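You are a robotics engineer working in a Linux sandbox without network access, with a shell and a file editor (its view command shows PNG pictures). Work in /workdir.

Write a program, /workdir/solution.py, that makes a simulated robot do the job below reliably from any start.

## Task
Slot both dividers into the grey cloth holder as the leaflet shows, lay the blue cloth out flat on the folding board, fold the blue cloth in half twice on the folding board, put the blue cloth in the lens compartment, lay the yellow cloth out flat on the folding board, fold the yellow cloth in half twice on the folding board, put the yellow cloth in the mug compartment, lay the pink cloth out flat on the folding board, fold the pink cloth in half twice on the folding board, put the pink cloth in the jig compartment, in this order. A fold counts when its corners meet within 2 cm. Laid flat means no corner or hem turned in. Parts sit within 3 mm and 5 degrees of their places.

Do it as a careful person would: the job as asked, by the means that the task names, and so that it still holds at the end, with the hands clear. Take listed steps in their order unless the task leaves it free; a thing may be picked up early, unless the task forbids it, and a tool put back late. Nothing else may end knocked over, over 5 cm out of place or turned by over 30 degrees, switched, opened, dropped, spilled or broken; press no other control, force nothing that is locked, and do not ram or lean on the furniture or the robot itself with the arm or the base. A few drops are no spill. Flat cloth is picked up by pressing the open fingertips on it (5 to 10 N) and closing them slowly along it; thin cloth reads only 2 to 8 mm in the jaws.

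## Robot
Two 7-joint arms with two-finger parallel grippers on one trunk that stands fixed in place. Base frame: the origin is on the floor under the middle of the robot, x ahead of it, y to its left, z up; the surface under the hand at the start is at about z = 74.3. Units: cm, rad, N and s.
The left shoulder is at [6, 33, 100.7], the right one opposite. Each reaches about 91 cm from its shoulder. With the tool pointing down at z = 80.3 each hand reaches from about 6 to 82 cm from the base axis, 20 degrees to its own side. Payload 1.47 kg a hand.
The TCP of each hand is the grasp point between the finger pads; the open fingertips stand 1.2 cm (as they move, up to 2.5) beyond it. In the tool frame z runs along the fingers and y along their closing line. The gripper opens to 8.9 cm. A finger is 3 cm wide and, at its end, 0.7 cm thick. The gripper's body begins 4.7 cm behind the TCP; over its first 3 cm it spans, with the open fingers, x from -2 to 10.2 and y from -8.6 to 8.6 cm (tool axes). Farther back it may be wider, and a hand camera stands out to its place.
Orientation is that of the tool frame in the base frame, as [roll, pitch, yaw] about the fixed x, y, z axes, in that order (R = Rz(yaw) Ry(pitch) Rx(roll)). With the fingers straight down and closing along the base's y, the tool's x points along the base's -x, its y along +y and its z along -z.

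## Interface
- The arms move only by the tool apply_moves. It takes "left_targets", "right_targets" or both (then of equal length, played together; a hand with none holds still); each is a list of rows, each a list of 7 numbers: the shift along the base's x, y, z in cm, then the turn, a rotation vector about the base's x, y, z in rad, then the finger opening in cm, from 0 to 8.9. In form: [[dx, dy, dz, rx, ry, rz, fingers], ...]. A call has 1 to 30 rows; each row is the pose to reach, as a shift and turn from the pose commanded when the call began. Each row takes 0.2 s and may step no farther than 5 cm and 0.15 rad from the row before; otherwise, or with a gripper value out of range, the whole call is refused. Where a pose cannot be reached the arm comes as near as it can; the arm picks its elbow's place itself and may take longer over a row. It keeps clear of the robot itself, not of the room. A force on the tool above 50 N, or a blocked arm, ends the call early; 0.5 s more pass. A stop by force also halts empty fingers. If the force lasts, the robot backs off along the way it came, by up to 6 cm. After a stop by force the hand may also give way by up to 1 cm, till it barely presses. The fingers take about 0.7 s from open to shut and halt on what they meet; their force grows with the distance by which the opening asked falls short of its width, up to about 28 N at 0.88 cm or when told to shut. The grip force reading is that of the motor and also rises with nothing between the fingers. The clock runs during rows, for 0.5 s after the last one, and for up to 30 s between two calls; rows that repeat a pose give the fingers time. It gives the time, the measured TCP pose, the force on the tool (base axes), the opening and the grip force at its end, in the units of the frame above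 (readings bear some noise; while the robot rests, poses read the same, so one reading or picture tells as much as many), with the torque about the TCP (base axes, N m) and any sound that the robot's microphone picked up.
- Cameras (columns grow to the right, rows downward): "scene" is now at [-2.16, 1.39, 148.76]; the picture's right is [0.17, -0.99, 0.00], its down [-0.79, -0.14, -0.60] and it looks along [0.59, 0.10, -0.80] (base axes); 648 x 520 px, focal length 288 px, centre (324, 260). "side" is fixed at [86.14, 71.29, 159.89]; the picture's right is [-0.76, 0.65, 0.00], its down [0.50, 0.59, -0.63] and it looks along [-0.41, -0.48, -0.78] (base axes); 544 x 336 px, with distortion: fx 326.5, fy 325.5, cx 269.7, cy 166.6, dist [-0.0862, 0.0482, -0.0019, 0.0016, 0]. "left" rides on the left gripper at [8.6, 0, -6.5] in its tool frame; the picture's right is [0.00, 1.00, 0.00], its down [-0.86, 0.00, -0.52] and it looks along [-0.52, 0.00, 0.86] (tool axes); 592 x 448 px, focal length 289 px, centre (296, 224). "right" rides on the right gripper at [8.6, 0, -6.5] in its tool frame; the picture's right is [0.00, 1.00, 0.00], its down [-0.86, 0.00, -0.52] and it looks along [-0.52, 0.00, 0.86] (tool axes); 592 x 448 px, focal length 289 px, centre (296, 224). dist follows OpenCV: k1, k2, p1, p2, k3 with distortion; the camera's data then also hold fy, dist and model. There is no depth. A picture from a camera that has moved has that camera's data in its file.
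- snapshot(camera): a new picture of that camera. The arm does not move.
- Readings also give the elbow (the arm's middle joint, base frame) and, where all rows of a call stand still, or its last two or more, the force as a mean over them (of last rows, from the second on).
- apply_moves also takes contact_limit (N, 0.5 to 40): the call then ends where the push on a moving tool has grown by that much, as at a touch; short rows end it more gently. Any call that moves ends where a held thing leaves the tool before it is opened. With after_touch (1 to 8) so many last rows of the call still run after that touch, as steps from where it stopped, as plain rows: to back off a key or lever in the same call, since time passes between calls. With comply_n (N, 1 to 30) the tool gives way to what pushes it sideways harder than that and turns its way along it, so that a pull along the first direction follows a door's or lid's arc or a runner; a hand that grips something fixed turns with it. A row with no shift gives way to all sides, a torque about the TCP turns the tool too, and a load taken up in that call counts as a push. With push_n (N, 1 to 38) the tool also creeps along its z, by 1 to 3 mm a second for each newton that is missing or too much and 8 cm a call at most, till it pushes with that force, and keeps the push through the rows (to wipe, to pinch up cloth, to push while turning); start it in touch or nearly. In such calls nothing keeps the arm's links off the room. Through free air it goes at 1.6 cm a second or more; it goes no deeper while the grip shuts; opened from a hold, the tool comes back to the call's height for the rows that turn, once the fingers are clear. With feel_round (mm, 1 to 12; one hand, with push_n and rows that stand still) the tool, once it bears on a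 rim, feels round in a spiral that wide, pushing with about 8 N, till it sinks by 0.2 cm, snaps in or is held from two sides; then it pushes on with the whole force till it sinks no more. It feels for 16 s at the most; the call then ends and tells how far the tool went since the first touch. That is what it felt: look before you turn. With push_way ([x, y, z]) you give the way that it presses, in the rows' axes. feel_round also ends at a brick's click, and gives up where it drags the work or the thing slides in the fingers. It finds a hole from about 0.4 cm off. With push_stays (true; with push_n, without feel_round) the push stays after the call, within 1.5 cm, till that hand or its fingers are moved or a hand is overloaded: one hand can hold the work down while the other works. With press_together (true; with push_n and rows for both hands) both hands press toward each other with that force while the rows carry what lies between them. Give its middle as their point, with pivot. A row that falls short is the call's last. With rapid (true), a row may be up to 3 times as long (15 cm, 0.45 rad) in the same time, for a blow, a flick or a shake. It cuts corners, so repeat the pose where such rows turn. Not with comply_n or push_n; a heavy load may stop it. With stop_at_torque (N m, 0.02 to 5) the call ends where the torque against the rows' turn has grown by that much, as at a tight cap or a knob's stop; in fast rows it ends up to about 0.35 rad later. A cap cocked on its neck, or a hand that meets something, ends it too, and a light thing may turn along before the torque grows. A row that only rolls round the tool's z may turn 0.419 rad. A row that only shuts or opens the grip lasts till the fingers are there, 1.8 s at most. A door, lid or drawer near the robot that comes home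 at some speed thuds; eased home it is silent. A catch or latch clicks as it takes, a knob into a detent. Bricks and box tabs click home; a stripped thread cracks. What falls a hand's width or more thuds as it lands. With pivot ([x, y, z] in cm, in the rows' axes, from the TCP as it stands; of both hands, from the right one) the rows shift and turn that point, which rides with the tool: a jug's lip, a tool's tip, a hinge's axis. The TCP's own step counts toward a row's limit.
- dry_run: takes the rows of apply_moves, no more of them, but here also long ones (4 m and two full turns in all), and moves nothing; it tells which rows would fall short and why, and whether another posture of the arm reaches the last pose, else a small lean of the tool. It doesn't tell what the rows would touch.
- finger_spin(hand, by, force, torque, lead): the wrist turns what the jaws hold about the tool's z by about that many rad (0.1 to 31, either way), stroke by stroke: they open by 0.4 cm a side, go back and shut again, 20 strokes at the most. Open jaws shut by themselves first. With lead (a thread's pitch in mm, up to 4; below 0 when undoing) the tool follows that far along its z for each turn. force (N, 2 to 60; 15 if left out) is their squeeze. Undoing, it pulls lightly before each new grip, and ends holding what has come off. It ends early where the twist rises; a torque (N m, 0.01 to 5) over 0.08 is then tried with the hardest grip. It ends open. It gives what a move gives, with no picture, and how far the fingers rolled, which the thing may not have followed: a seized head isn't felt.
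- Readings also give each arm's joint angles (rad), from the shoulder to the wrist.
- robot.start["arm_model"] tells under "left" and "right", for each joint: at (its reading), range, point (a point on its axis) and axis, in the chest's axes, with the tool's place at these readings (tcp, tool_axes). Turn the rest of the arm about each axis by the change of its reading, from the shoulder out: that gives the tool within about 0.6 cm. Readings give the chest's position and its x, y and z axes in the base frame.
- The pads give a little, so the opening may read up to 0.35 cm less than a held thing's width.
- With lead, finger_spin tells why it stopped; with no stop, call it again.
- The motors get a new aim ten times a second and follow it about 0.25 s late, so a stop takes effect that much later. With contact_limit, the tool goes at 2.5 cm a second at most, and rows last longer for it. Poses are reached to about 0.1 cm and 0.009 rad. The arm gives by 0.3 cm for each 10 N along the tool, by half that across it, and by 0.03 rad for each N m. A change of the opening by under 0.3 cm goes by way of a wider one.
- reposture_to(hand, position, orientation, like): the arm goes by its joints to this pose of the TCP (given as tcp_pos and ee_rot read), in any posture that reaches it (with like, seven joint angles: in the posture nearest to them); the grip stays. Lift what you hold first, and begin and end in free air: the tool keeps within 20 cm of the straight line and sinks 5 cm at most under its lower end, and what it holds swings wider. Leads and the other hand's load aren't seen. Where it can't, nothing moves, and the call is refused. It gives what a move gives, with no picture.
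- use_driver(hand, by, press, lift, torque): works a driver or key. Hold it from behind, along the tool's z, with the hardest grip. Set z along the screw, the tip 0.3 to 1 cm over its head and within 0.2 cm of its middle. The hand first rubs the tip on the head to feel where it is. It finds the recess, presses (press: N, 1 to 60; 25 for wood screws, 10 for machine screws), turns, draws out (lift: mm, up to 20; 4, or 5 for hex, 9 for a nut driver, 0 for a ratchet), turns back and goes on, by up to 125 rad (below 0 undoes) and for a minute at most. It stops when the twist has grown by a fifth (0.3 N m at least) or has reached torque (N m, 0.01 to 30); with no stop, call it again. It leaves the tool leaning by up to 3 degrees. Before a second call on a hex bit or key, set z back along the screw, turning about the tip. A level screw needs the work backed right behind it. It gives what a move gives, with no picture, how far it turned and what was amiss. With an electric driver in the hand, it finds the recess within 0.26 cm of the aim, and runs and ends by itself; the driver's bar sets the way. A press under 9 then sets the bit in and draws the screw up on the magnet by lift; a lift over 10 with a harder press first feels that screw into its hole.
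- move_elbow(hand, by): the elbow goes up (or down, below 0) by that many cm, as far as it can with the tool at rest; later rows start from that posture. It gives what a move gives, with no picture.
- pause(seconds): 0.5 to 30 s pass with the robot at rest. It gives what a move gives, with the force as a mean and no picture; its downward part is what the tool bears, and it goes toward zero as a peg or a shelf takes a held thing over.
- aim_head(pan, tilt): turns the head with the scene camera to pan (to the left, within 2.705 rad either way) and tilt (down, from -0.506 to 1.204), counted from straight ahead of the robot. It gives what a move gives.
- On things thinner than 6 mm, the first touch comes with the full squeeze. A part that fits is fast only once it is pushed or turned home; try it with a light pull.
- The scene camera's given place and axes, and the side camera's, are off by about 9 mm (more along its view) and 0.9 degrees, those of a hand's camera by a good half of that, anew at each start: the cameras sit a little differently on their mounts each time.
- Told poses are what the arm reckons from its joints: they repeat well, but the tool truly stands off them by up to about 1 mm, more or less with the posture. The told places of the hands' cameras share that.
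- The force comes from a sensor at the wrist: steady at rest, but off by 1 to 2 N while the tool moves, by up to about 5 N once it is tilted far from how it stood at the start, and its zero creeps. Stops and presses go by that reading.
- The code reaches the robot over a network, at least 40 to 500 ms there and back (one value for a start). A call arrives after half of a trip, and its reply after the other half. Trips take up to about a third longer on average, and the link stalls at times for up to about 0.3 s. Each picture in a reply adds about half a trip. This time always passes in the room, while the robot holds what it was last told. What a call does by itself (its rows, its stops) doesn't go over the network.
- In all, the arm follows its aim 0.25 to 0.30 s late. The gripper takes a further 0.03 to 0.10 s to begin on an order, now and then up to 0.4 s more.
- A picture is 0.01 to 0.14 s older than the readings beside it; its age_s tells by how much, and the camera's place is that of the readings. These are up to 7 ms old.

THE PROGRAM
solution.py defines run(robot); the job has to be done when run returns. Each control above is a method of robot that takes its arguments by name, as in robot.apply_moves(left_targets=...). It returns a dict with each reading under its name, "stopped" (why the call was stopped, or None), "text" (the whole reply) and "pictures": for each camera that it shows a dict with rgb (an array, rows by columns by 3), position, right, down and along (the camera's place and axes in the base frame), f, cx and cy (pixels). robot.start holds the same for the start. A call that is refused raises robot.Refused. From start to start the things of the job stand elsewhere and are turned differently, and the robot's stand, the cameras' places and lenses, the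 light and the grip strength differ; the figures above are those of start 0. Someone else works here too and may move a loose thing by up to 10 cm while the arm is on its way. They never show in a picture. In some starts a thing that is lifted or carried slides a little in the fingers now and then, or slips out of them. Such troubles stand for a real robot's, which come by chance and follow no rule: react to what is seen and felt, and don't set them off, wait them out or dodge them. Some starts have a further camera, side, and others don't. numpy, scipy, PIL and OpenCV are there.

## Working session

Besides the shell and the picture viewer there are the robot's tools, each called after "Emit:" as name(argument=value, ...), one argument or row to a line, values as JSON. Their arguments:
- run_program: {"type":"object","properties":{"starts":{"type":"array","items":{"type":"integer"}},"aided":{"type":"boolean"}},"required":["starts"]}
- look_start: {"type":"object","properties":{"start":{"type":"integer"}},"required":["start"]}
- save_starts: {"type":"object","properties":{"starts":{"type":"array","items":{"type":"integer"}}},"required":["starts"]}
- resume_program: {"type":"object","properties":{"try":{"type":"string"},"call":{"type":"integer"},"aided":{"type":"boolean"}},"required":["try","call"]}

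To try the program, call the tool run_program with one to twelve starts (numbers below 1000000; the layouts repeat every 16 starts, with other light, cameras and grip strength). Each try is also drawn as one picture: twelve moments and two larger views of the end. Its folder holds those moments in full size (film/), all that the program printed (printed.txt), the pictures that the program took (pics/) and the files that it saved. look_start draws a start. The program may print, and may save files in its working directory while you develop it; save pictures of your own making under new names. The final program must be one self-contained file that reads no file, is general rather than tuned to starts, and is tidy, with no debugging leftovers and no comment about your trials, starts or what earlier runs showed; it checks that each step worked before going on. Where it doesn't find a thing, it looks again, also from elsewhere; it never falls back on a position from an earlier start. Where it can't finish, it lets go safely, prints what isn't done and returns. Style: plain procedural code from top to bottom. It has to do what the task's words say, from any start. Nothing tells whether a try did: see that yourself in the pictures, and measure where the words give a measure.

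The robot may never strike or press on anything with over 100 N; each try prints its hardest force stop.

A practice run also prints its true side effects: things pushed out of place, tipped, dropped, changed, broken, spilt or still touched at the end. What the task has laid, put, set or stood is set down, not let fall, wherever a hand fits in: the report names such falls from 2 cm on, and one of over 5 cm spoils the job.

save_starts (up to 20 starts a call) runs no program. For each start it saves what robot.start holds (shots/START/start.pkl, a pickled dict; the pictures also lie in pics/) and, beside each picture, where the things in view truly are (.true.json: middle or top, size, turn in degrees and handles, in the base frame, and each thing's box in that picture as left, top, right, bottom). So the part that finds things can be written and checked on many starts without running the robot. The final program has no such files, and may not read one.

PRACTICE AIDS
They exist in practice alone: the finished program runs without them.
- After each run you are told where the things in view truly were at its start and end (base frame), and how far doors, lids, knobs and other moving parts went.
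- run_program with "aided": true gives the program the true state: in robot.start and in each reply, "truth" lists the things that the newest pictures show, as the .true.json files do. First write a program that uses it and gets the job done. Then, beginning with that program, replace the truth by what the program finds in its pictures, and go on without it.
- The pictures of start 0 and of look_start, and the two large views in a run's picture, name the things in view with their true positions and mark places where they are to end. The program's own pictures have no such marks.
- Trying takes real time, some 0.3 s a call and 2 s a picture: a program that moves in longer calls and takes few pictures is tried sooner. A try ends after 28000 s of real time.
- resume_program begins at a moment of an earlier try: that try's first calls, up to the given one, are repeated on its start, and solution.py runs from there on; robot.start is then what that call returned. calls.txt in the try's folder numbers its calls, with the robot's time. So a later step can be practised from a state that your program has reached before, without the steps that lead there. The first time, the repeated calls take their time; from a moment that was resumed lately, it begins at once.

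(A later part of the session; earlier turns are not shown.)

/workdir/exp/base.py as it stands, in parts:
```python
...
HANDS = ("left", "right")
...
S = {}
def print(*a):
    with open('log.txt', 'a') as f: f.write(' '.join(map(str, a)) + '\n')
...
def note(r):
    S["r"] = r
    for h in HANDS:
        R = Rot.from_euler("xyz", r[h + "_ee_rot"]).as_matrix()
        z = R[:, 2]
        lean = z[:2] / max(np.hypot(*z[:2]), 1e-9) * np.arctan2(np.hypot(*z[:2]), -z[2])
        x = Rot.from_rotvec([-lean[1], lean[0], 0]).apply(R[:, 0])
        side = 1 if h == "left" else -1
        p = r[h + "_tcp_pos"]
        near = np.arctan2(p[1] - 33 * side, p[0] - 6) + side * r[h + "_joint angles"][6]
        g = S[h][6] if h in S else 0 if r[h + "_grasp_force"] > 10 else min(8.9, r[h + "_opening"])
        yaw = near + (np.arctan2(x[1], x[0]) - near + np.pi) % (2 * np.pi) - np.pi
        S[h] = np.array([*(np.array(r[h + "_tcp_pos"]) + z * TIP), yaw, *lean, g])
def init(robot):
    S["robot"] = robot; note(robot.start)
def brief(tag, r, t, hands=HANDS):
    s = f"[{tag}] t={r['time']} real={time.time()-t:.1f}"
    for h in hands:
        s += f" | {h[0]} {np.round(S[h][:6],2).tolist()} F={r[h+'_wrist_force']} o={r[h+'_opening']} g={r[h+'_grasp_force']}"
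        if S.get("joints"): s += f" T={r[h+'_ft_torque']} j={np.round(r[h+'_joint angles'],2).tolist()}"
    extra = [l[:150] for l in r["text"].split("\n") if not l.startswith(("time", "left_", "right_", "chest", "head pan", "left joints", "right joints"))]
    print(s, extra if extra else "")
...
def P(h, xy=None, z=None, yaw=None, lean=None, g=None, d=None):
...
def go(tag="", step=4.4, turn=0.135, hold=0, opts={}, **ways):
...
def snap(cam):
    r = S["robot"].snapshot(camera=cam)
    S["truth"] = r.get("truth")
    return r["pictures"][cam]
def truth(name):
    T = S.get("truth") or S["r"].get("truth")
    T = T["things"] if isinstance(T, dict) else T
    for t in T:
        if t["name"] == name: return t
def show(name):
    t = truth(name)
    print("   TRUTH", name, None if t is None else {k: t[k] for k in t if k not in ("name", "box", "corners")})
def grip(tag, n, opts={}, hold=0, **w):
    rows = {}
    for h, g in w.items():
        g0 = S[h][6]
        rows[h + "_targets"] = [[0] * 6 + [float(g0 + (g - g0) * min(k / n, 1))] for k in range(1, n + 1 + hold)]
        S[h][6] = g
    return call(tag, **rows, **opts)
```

View /workdir/view/a.png

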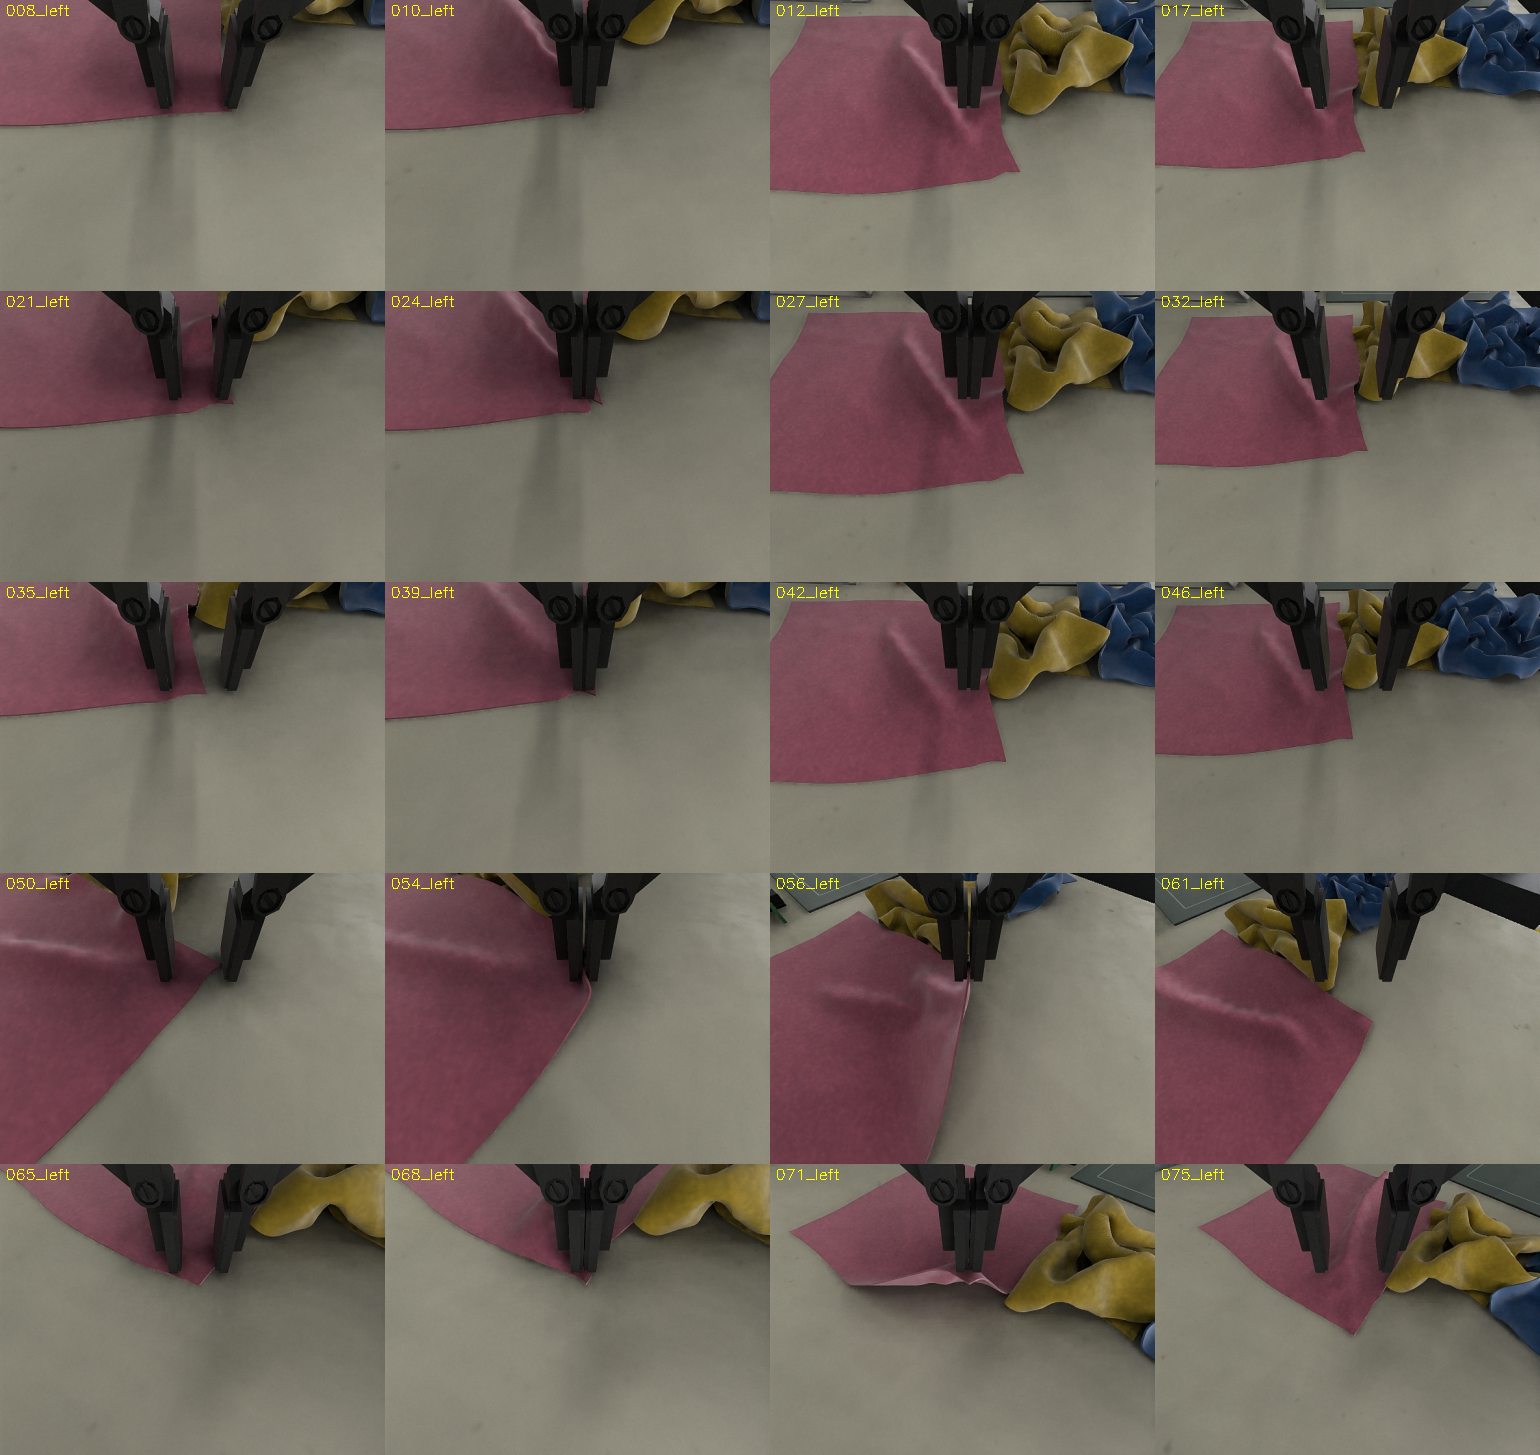

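```bash
cd /workdir; python3 - <<'E'
s=open('exp/base.py').read()
s=s.replace('''    S["r"] = r
''','''    S["r"] = r; S["truth"] = r.get("truth")
''')
s=s.replace('''def brief(tag, r, t, hands=HANDS):
''','''def brief(tag, r, t, hands=HANDS):
    if S.get("quiet") and "out of reach" not in r["text"]: return
''')
open('exp/base.py','w').write(s)
E
cat > exp/e3.py <<'E'
def run(robot):
    init(robot); S["joints"] = 0
    rng = np.random.default_rng(int(robot.start["pictures"]["scene"]["rgb"].sum()))
    N = "pink cloth"
    C = np.array(truth(N)["own_corners"])
    go("start", left=[50, 35, 95, 0, 0, 0, 5], right=[40, -45, 100, 1.57, 0, 0, 8.9])
    p = (C[1, :2] + C[2, :2]) / 2 + [0, -3]
    go("above", left=[*p, 76, 0, 0, 0, 5])
    go("down", left=P("left", z=73.5), opts=dict(contact_limit=3), step=0.5)
    grip("close", 6, opts=dict(push_n=7), left=0)
    go("lift", left=[P("left", d=[-5, -5, 15]), P("left", xy=[55, 25], z=112), P("left", xy=[45, -19], z=106)], step=3); show(N)
    snap("scene"); show(N)
    go("lay", left=[P("left", z=100), P("left", xy=[45, 3], z=76), P("left", xy=[45, 4], z=75)], step=2); show(N)
    grip("open", 2, left=2)
    go("up", left=[P("left", z=82), [50, -6.5, 97, 0, -0.0, 0, 8.9]])
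    snap("left"); snap("scene"); show(N)
    S["quiet"] = 1
    for k in range(14):
        C = np.array(truth(N)["own_corners"])[:, :2]
        m = C.mean(0)
        i = np.argmin(np.abs(C - [45, -6.5]).max(1) + rng.uniform(0, 2, 4))
        out = np.arctan2(*(C[i] - m)[::-1])
        kind = rng.choice(["along", "across", "edge"])
        w = rng.choice([2.0, 3.0, 4.0, 5.0]); f = rng.choice([3, 7])
        u = (m - C[i]) / np.linalg.norm(m - C[i])
        if kind == "along":
            yaw = out + np.pi / 2; ins = rng.uniform(1, 4); p = C[i] + u * ins
        elif kind == "across":
            yaw = out; ins = rng.uniform(2, 4); p = C[i] + u * ins
        else:
            yaw = out + np.pi / 4; ins = rng.uniform(1, 3.5)
            a = -np.array([np.cos(yaw), np.sin(yaw)]); b = u * 2 ** .5 - a
            p = C[i] + a * 1.3 + b * ins
        yaw = (yaw + 0.7 + np.pi / 2) % np.pi - np.pi / 2 - 0.7
        go("above", left=[[*p, 79, yaw, 0, 0, w], [*p, 75.3, yaw, 0, 0, w]])
        go("down", left=P("left", z=73.5), opts=dict(contact_limit=3), step=0.5)
        z0 = S["left"][2]
        r = grip("close", 6, opts=dict(push_n=int(f)), left=0)
        r = go("lift", left=P("left", d=[0, 0, 4]), step=2)
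        c = np.array(truth(N)["own_corners"][i]) - S["left"][:3]
        print("RES", kind, w, f, round(ins, 1), "z0", round(z0, 2), "o", r["left_opening"], "g", r["left_grasp_force"], "held", c[2] > -3.6, np.round(c, 1), truth(N)["lies_open"], "t", r["time"])
        go("back", left=P("left", d=[*(-u * 1.0), -3.4]), step=2)
        grip("open", 1, left=1.5)
        go("up", left=P("left", z=79))
    go("up", left=[[50, -6.5, 97, 0, -0.0, 0, 8.9]])
    snap("left")
E
cat exp/base.py exp/e3.py > solution.py
```

```text
(no output)
```

Emit:
run_program(
  starts=[4,20,36,52,68,84],
  aided=true,
)

```text
start 4: the program ran to its end; ended at 223 s after 112 calls; force stops 0; side effects: none; picture: runs/006_start4/film.png
truly, at the start (base frame, cm): green divider middle [64.0, -6.5, 76.6], turned -90.0 degrees; orange divider middle [67.9, -6.8, 76.6], turned -90.0 degrees; blue cloth middle [35.3, 20.9, 75.2], its own corners [[38.3, 11.7, 74.1], [44.9, 29.6, 76.2], [28.0, 30.6, 74.1], [25.9, 11.8, 74.3]], 50% lying open; folding board top [45.0, -6.5, 74.3], turned 90.0 degrees; lens compartment top [38.9, -34.9, 74.4], turned 90.0 degrees; yellow cloth middle [49.8, 23.5, 75.5], its own corners [[44.6, 14.4, 74.1], [53.7, 14.6, 74.1], [55.0, 30.8, 74.1], [44.6, 29.2, 74.1]], 31% lying open; mug compartment top [38.9, -52.1, 74.4], turned 90.0 degrees; pink cloth middle [69.0, 25.9, 74.1], its own corners [[83.0, 12.9, 74.1], [82.2, 38.8, 74.2], [55.9, 38.3, 74.1], [56.7, 12.6, 74.2]], 100% lying open; jig compartment top [56.1, -34.9, 74.4], turned 90.0 degrees; leaflet middle [82.6, -12.2, 87.3], turned -94.0 degrees
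truly, at the end (base frame, cm): green divider middle [64.0, -6.5, 76.6], turned -90.0 degrees; orange divider middle [67.9, -6.8, 76.6], turned -90.0 degrees; blue cloth middle [35.3, 20.9, 75.2], its own corners [[38.3, 11.7, 74.1], [44.9, 29.6, 76.2], [28.0, 30.6, 74.1], [25.9, 11.8, 74.3]], 50% lying open; folding board top [45.0, -6.5, 74.3], turned 90.0 degrees; lens compartment top [38.9, -34.9, 74.4], turned 90.0 degrees; yellow cloth middle [49.8, 23.6, 75.5], its own corners [[44.6, 14.4, 74.1], [53.7, 14.6, 74.1], [55.0, 31.1, 74.1], [44.6, 29.2, 74.1]], 32% lying open; mug compartment top [38.9, -52.1, 74.4], turned 90.0 degrees; pink cloth middle [43.4, -4.0, 75.0], its own corners [[51.3, -18.4, 74.5], [41.8, 1.1, 74.4], [38.8, 6.3, 74.4], [38.4, -16.2, 74.6]], 60% lying open; jig compartment top [56.1, -34.9, 74.4], turned 90.0 degrees; leaflet middle [82.6, -12.2, 87.3], turned -94.0 degrees

start 20: the program ran to its end; ended at 271 s after 112 calls; force stops 0; side effects: none; picture: runs/006_start20/film.png
truly, at the start (base frame, cm): green divider middle [64.0, -6.5, 76.6], turned -90.0 degrees; orange divider middle [67.9, -6.8, 76.6], turned -90.0 degrees; blue cloth middle [35.3, 20.9, 75.2], its own corners [[38.3, 11.7, 74.1], [44.9, 29.6, 76.2], [28.0, 30.6, 74.1], [25.9, 11.8, 74.3]], 50% lying open; folding board top [45.0, -6.5, 74.3], turned 90.0 degrees; lens compartment top [38.9, -34.9, 74.4], turned 90.0 degrees; yellow cloth middle [49.8, 23.5, 75.5], its own corners [[44.6, 14.4, 74.1], [53.7, 14.6, 74.1], [55.0, 30.8, 74.1], [44.6, 29.2, 74.1]], 31% lying open; mug compartment top [38.9, -52.1, 74.4], turned 90.0 degrees; pink cloth middle [69.0, 25.9, 74.1], its own corners [[83.0, 12.9, 74.1], [82.2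, 38.8, 74.2], [55.9, 38.3, 74.1], [56.7, 12.6, 74.2]], 100% lying open; jig compartment top [56.1, -34.9, 74.4], turned 90.0 degrees
truly, at the end (base frame, cm): green divider middle [64.0, -6.5, 76.6], turned -90.0 degrees; orange divider middle [67.9, -6.8, 76.6], turned -90.0 degrees; blue cloth middle [35.3, 20.9, 75.2], its own corners [[38.4, 11.7, 74.1], [44.9, 29.6, 76.2], [28.0, 30.6, 74.1], [25.9, 11.8, 74.3]], 50% lying open; folding board top [45.0, -6.5, 74.3], turned 90.0 degrees; lens compartment top [38.9, -34.9, 74.4], turned 90.0 degrees; yellow cloth middle [49.8, 23.6, 75.5], its own corners [[44.6, 14.4, 74.1], [53.7, 14.6, 74.1], [55.0, 31.1, 74.1], [44.6, 29.2, 74.1]], 32% lying open; mug compartment top [38.9, -52.1, 74.4], turned 90.0 degrees; pink cloth middle [44.3, -3.4, 75.1], its own corners [[55.4, -16.3, 74.4], [43.2, 1.2, 74.4], [41.5, 8.0, 74.6], [42.9, -11.4, 74.5]], 55% lying open; jig compartment top [56.1, -34.9, 74.4], turned 90.0 degrees; leaflet middle [82.6, -12.2, 87.3], turned -94.0 degrees

start 36: the program ran to its end; ended at 225 s after 112 calls; force stops 0; side effects: none; picture: runs/006_start36/film.png
truly, at the start (base frame, cm): green divider middle [64.0, -6.5, 76.6], turned -90.0 degrees; orange divider middle [67.9, -6.8, 76.6], turned -90.0 degrees; blue cloth middle [35.3, 20.9, 75.2], its own corners [[38.3, 11.7, 74.1], [44.9, 29.6, 76.2], [28.0, 30.6, 74.1], [25.9, 11.8, 74.3]], 50% lying open; folding board top [45.0, -6.5, 74.3], turned 90.0 degrees; lens compartment top [38.9, -34.9, 74.4], turned 90.0 degrees; yellow cloth middle [49.8, 23.5, 75.5], its own corners [[44.6, 14.4, 74.1], [53.7, 14.6, 74.1], [55.0, 30.8, 74.1], [44.6, 29.2, 74.1]], 31% lying open; mug compartment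 top [38.9, -52.1, 74.4], turned 90.0 degrees; pink cloth middle [69.0, 25.9, 74.1], its own corners [[83.0, 12.9, 74.1], [82.2, 38.8, 74.2], [55.9, 38.3, 74.1], [56.7, 12.6, 74.2]], 100% lying open; jig compartment top [56.1, -34.9, 74.4], turned 90.0 degrees
truly, at the end (base frame, cm): green divider middle [64.0, -6.5, 76.6], turned -90.0 degrees; orange divider middle [67.9, -6.8, 76.6], turned -90.0 degrees; blue cloth middle [35.3, 20.9, 75.2], its own corners [[38.3, 11.7, 74.1], [44.9, 29.6, 76.2], [28.0, 30.6, 74.1], [25.9, 11.8, 74.3]], 50% lying open; folding board top [45.0, -6.5, 74.3], turned 90.0 degrees; lens compartment top [38.9, -34.9, 74.4], turned 90.0 degrees; yellow cloth middle [49.8, 23.6, 75.5], its own corners [[44.6, 14.4, 74.1], [53.7, 14.6, 74.1], [55.0, 31.1, 74.1], [44.6, 29.2, 74.1]], 32% lying open; mug compartment top [38.9, -52.1, 74.4], turned 90.0 degrees; pink cloth middle [43.3, -1.9, 75.1], its own corners [[50.5, -14.6, 75.7], [42.9, 2.5, 74.4], [42.1, 4.9, 74.4], [35.6, -13.8, 74.6]], 57% lying open; jig compartment top [56.1, -34.9, 74.4], turned 90.0 degrees; leaflet middle [82.6, -12.2, 87.3], turned -94.0 degrees

start 52: the program ran to its end; ended at 233 s after 112 calls; force stops 0; side effects: none; picture: runs/006_start52/film.png
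truly, at the start (base frame, cm): green divider middle [64.0, -6.5, 76.6], turned -90.0 degrees; orange divider middle [67.9, -6.8, 76.6], turned -90.0 degrees; blue cloth middle [35.3, 20.9, 75.2], its own corners [[38.3, 11.7, 74.1], [44.9, 29.6, 76.2], [28.0, 30.6, 74.1], [25.9, 11.8, 74.3]], 50% lying open; folding board top [45.0, -6.5, 74.3], turned 90.0 degrees; lens compartment top [38.9, -34.9, 74.4], turned 90.0 degrees; yellow cloth middle [49.8, 23.5, 75.5], its own corners [[44.6, 14.4, 74.1], [53.7, 14.6, 74.1], [55.0, 30.8, 74.1], [44.6, 29.2, 74.1]], 31% lying open; mug compartment top [38.9, -52.1, 74.4], turned 90.0 degrees; pink cloth middle [69.0, 25.9, 74.1], its own corners [[83.0, 12.9, 74.1], [82.2, 38.8, 74.2], [55.9, 38.3, 74.1], [56.7, 12.6, 74.2]], 100% lying open; jig compartment top [56.1, -34.9, 74.4], turned 90.0 degrees
truly, at the end (base frame, cm): green divider middle [64.0, -6.5, 76.6], turned -90.0 degrees; orange divider middle [67.9, -6.8, 76.6], turned -90.0 degrees; blue cloth middle [35.3, 20.9, 75.2], its own corners [[38.3, 11.7, 74.1], [44.9, 29.6, 76.2], [28.0, 30.6, 74.1], [25.9, 11.8, 74.3]], 50% lying open; folding board top [45.0, -6.5, 74.3], turned 90.0 degrees; lens compartment top [38.9, -34.9, 74.4], turned 90.0 degrees; yellow cloth middle [49.8, 23.6, 75.5], its own corners [[44.6, 14.4, 74.1], [53.7, 14.6, 74.1], [55.0, 31.1, 74.1], [44.6, 29.2, 74.1]], 32% lying open; mug compartment top [38.9, -52.1, 74.4], turned 90.0 degrees; pink cloth middle [45.0, -4.6, 75.5], its own corners [[48.7, -16.0, 74.4], [45.9, -2.7, 74.4], [37.1, 0.8, 74.4], [41.7, -11.0, 74.8]], 37% lying open; jig compartment top [56.1, -34.9, 74.4], turned 90.0 degrees; leaflet middle [82.6, -12.2, 87.3], turned -94.0 degrees

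start 68: the program ran to its end; ended at 286 s after 112 calls; force stops 0; side effects: none; picture: runs/006_start68/film.png
truly, at the start (base frame, cm): green divider middle [64.0, -6.5, 76.6], turned -90.0 degrees; orange divider middle [67.9, -6.8, 76.6], turned -90.0 degrees; blue cloth middle [35.3, 20.9, 75.2], its own corners [[38.3, 11.7, 74.1], [44.9, 29.6, 76.2], [28.0, 30.6, 74.1], [25.9, 11.8, 74.3]], 50% lying open; folding board top [45.0, -6.5, 74.3], turned 90.0 degrees; lens compartment top [38.9, -34.9, 74.4], turned 90.0 degrees; yellow cloth middle [49.8, 23.5, 75.5], its own corners [[44.6, 14.4, 74.1], [53.7, 14.6, 74.1], [55.0, 30.8, 74.1], [44.6, 29.2, 74.1]], 31% lying open; mug compartment top [38.9, -52.1, 74.4], turned 90.0 degrees; pink cloth middle [69.0, 25.9, 74.1], its own corners [[83.0, 12.9, 74.1], [82.2, 38.8, 74.2], [55.9, 38.3, 74.1], [56.7, 12.6, 74.2]], 100% lying open; jig compartment top [56.1, -34.9, 74.4], turned 90.0 degrees; leaflet middle [82.6, -12.2, 87.3], turned -94.0 degrees
truly, at the end (base frame, cm): green divider middle [64.0, -6.5, 76.6], turned -90.0 degrees; orange divider middle [67.9, -6.8, 76.6], turned -90.0 degrees; blue cloth middle [35.3, 20.9, 75.2], its own corners [[38.3, 11.7, 74.1], [44.9, 29.6, 76.2], [28.0, 30.6, 74.1], [25.9, 11.8, 74.3]], 50% lying open; folding board top [45.0, -6.5, 74.3], turned 90.0 degrees; lens compartment top [38.9, -34.9, 74.4], turned 90.0 degrees; yellow cloth middle [49.8, 23.6, 75.5], its own corners [[44.6, 14.4, 74.1], [53.7, 14.6, 74.1], [55.0, 31.1, 74.1], [44.6, 29.2, 74.1]], 32% lying open; mug compartment top [38.9, -52.1, 74.4], turned 90.0 degrees; pink cloth middle [47.1, -1.0, 75.1], its own corners [[58.2, -11.5, 74.4], [50.7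, 7.6, 74.4], [50.7, 3.5, 75.0], [35.0, -11.3, 74.6]], 56% lying open; jig compartment top [56.1, -34.9, 74.4], turned 90.0 degrees; leaflet middle [82.6, -12.2, 87.3], turned -94.0 degrees

start 84: the program ran to its end; ended at 216 s after 112 calls; force stops 0; side effects: none; picture: runs/006_start84/film.png
truly, at the start (base frame, cm): green divider middle [64.0, -6.5, 76.6], turned -90.0 degrees; orange divider middle [67.9, -6.8, 76.6], turned -90.0 degrees; blue cloth middle [35.3, 20.9, 75.2], its own corners [[38.3, 11.7, 74.1], [44.9, 29.6, 76.2], [28.0, 30.6, 74.1], [25.9, 11.8, 74.3]], 50% lying open; folding board top [45.0, -6.5, 74.3], turned 90.0 degrees; lens compartment top [38.9, -34.9, 74.4], turned 90.0 degrees; yellow cloth middle [49.8, 23.5, 75.5], its own corners [[44.6, 14.4, 74.1], [53.7, 14.6, 74.1], [55.0, 30.8, 74.1], [44.6, 29.2, 74.1]], 31% lying open; mug compartment top [38.9, -52.1, 74.4], turned 90.0 degrees; pink cloth middle [69.0, 25.9, 74.1], its own corners [[83.0, 12.9, 74.1], [82.2, 38.8, 74.2], [55.9, 38.3, 74.1], [56.7, 12.6, 74.2]], 100% lying open; jig compartment top [56.1, -34.9, 74.4], turned 90.0 degrees
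truly, at the end (base frame, cm): green divider middle [64.0, -6.5, 76.6], turned -90.0 degrees; orange divider middle [67.9, -6.8, 76.6], turned -90.0 degrees; blue cloth middle [35.3, 20.9, 75.2], its own corners [[38.3, 11.7, 74.1], [44.9, 29.6, 76.2], [28.0, 30.6, 74.1], [25.9, 11.8, 74.3]], 50% lying open; folding board top [45.0, -6.5, 74.3], turned 90.0 degrees; lens compartment top [38.9, -34.9, 74.4], turned 90.0 degrees; yellow cloth middle [49.8, 23.6, 75.5], its own corners [[44.6, 14.4, 74.1], [53.7, 14.6, 74.1], [55.0, 31.1, 74.1], [44.6, 29.2, 74.1]], 32% lying open; mug compartment top [38.9, -52.1, 74.4], turned 90.0 degrees; pink cloth middle [43.4, -2.6, 75.2], its own corners [[52.5, -15.9, 74.6], [41.8, -0.2, 74.4], [40.8, 5.8, 74.4], [41.6, -13.6, 74.5]], 50% lying open; jig compartment top [56.1, -34.9, 74.4], turned 90.0 degrees; leaflet middle [82.6, -12.2, 87.3], turned -94.0 degrees
```

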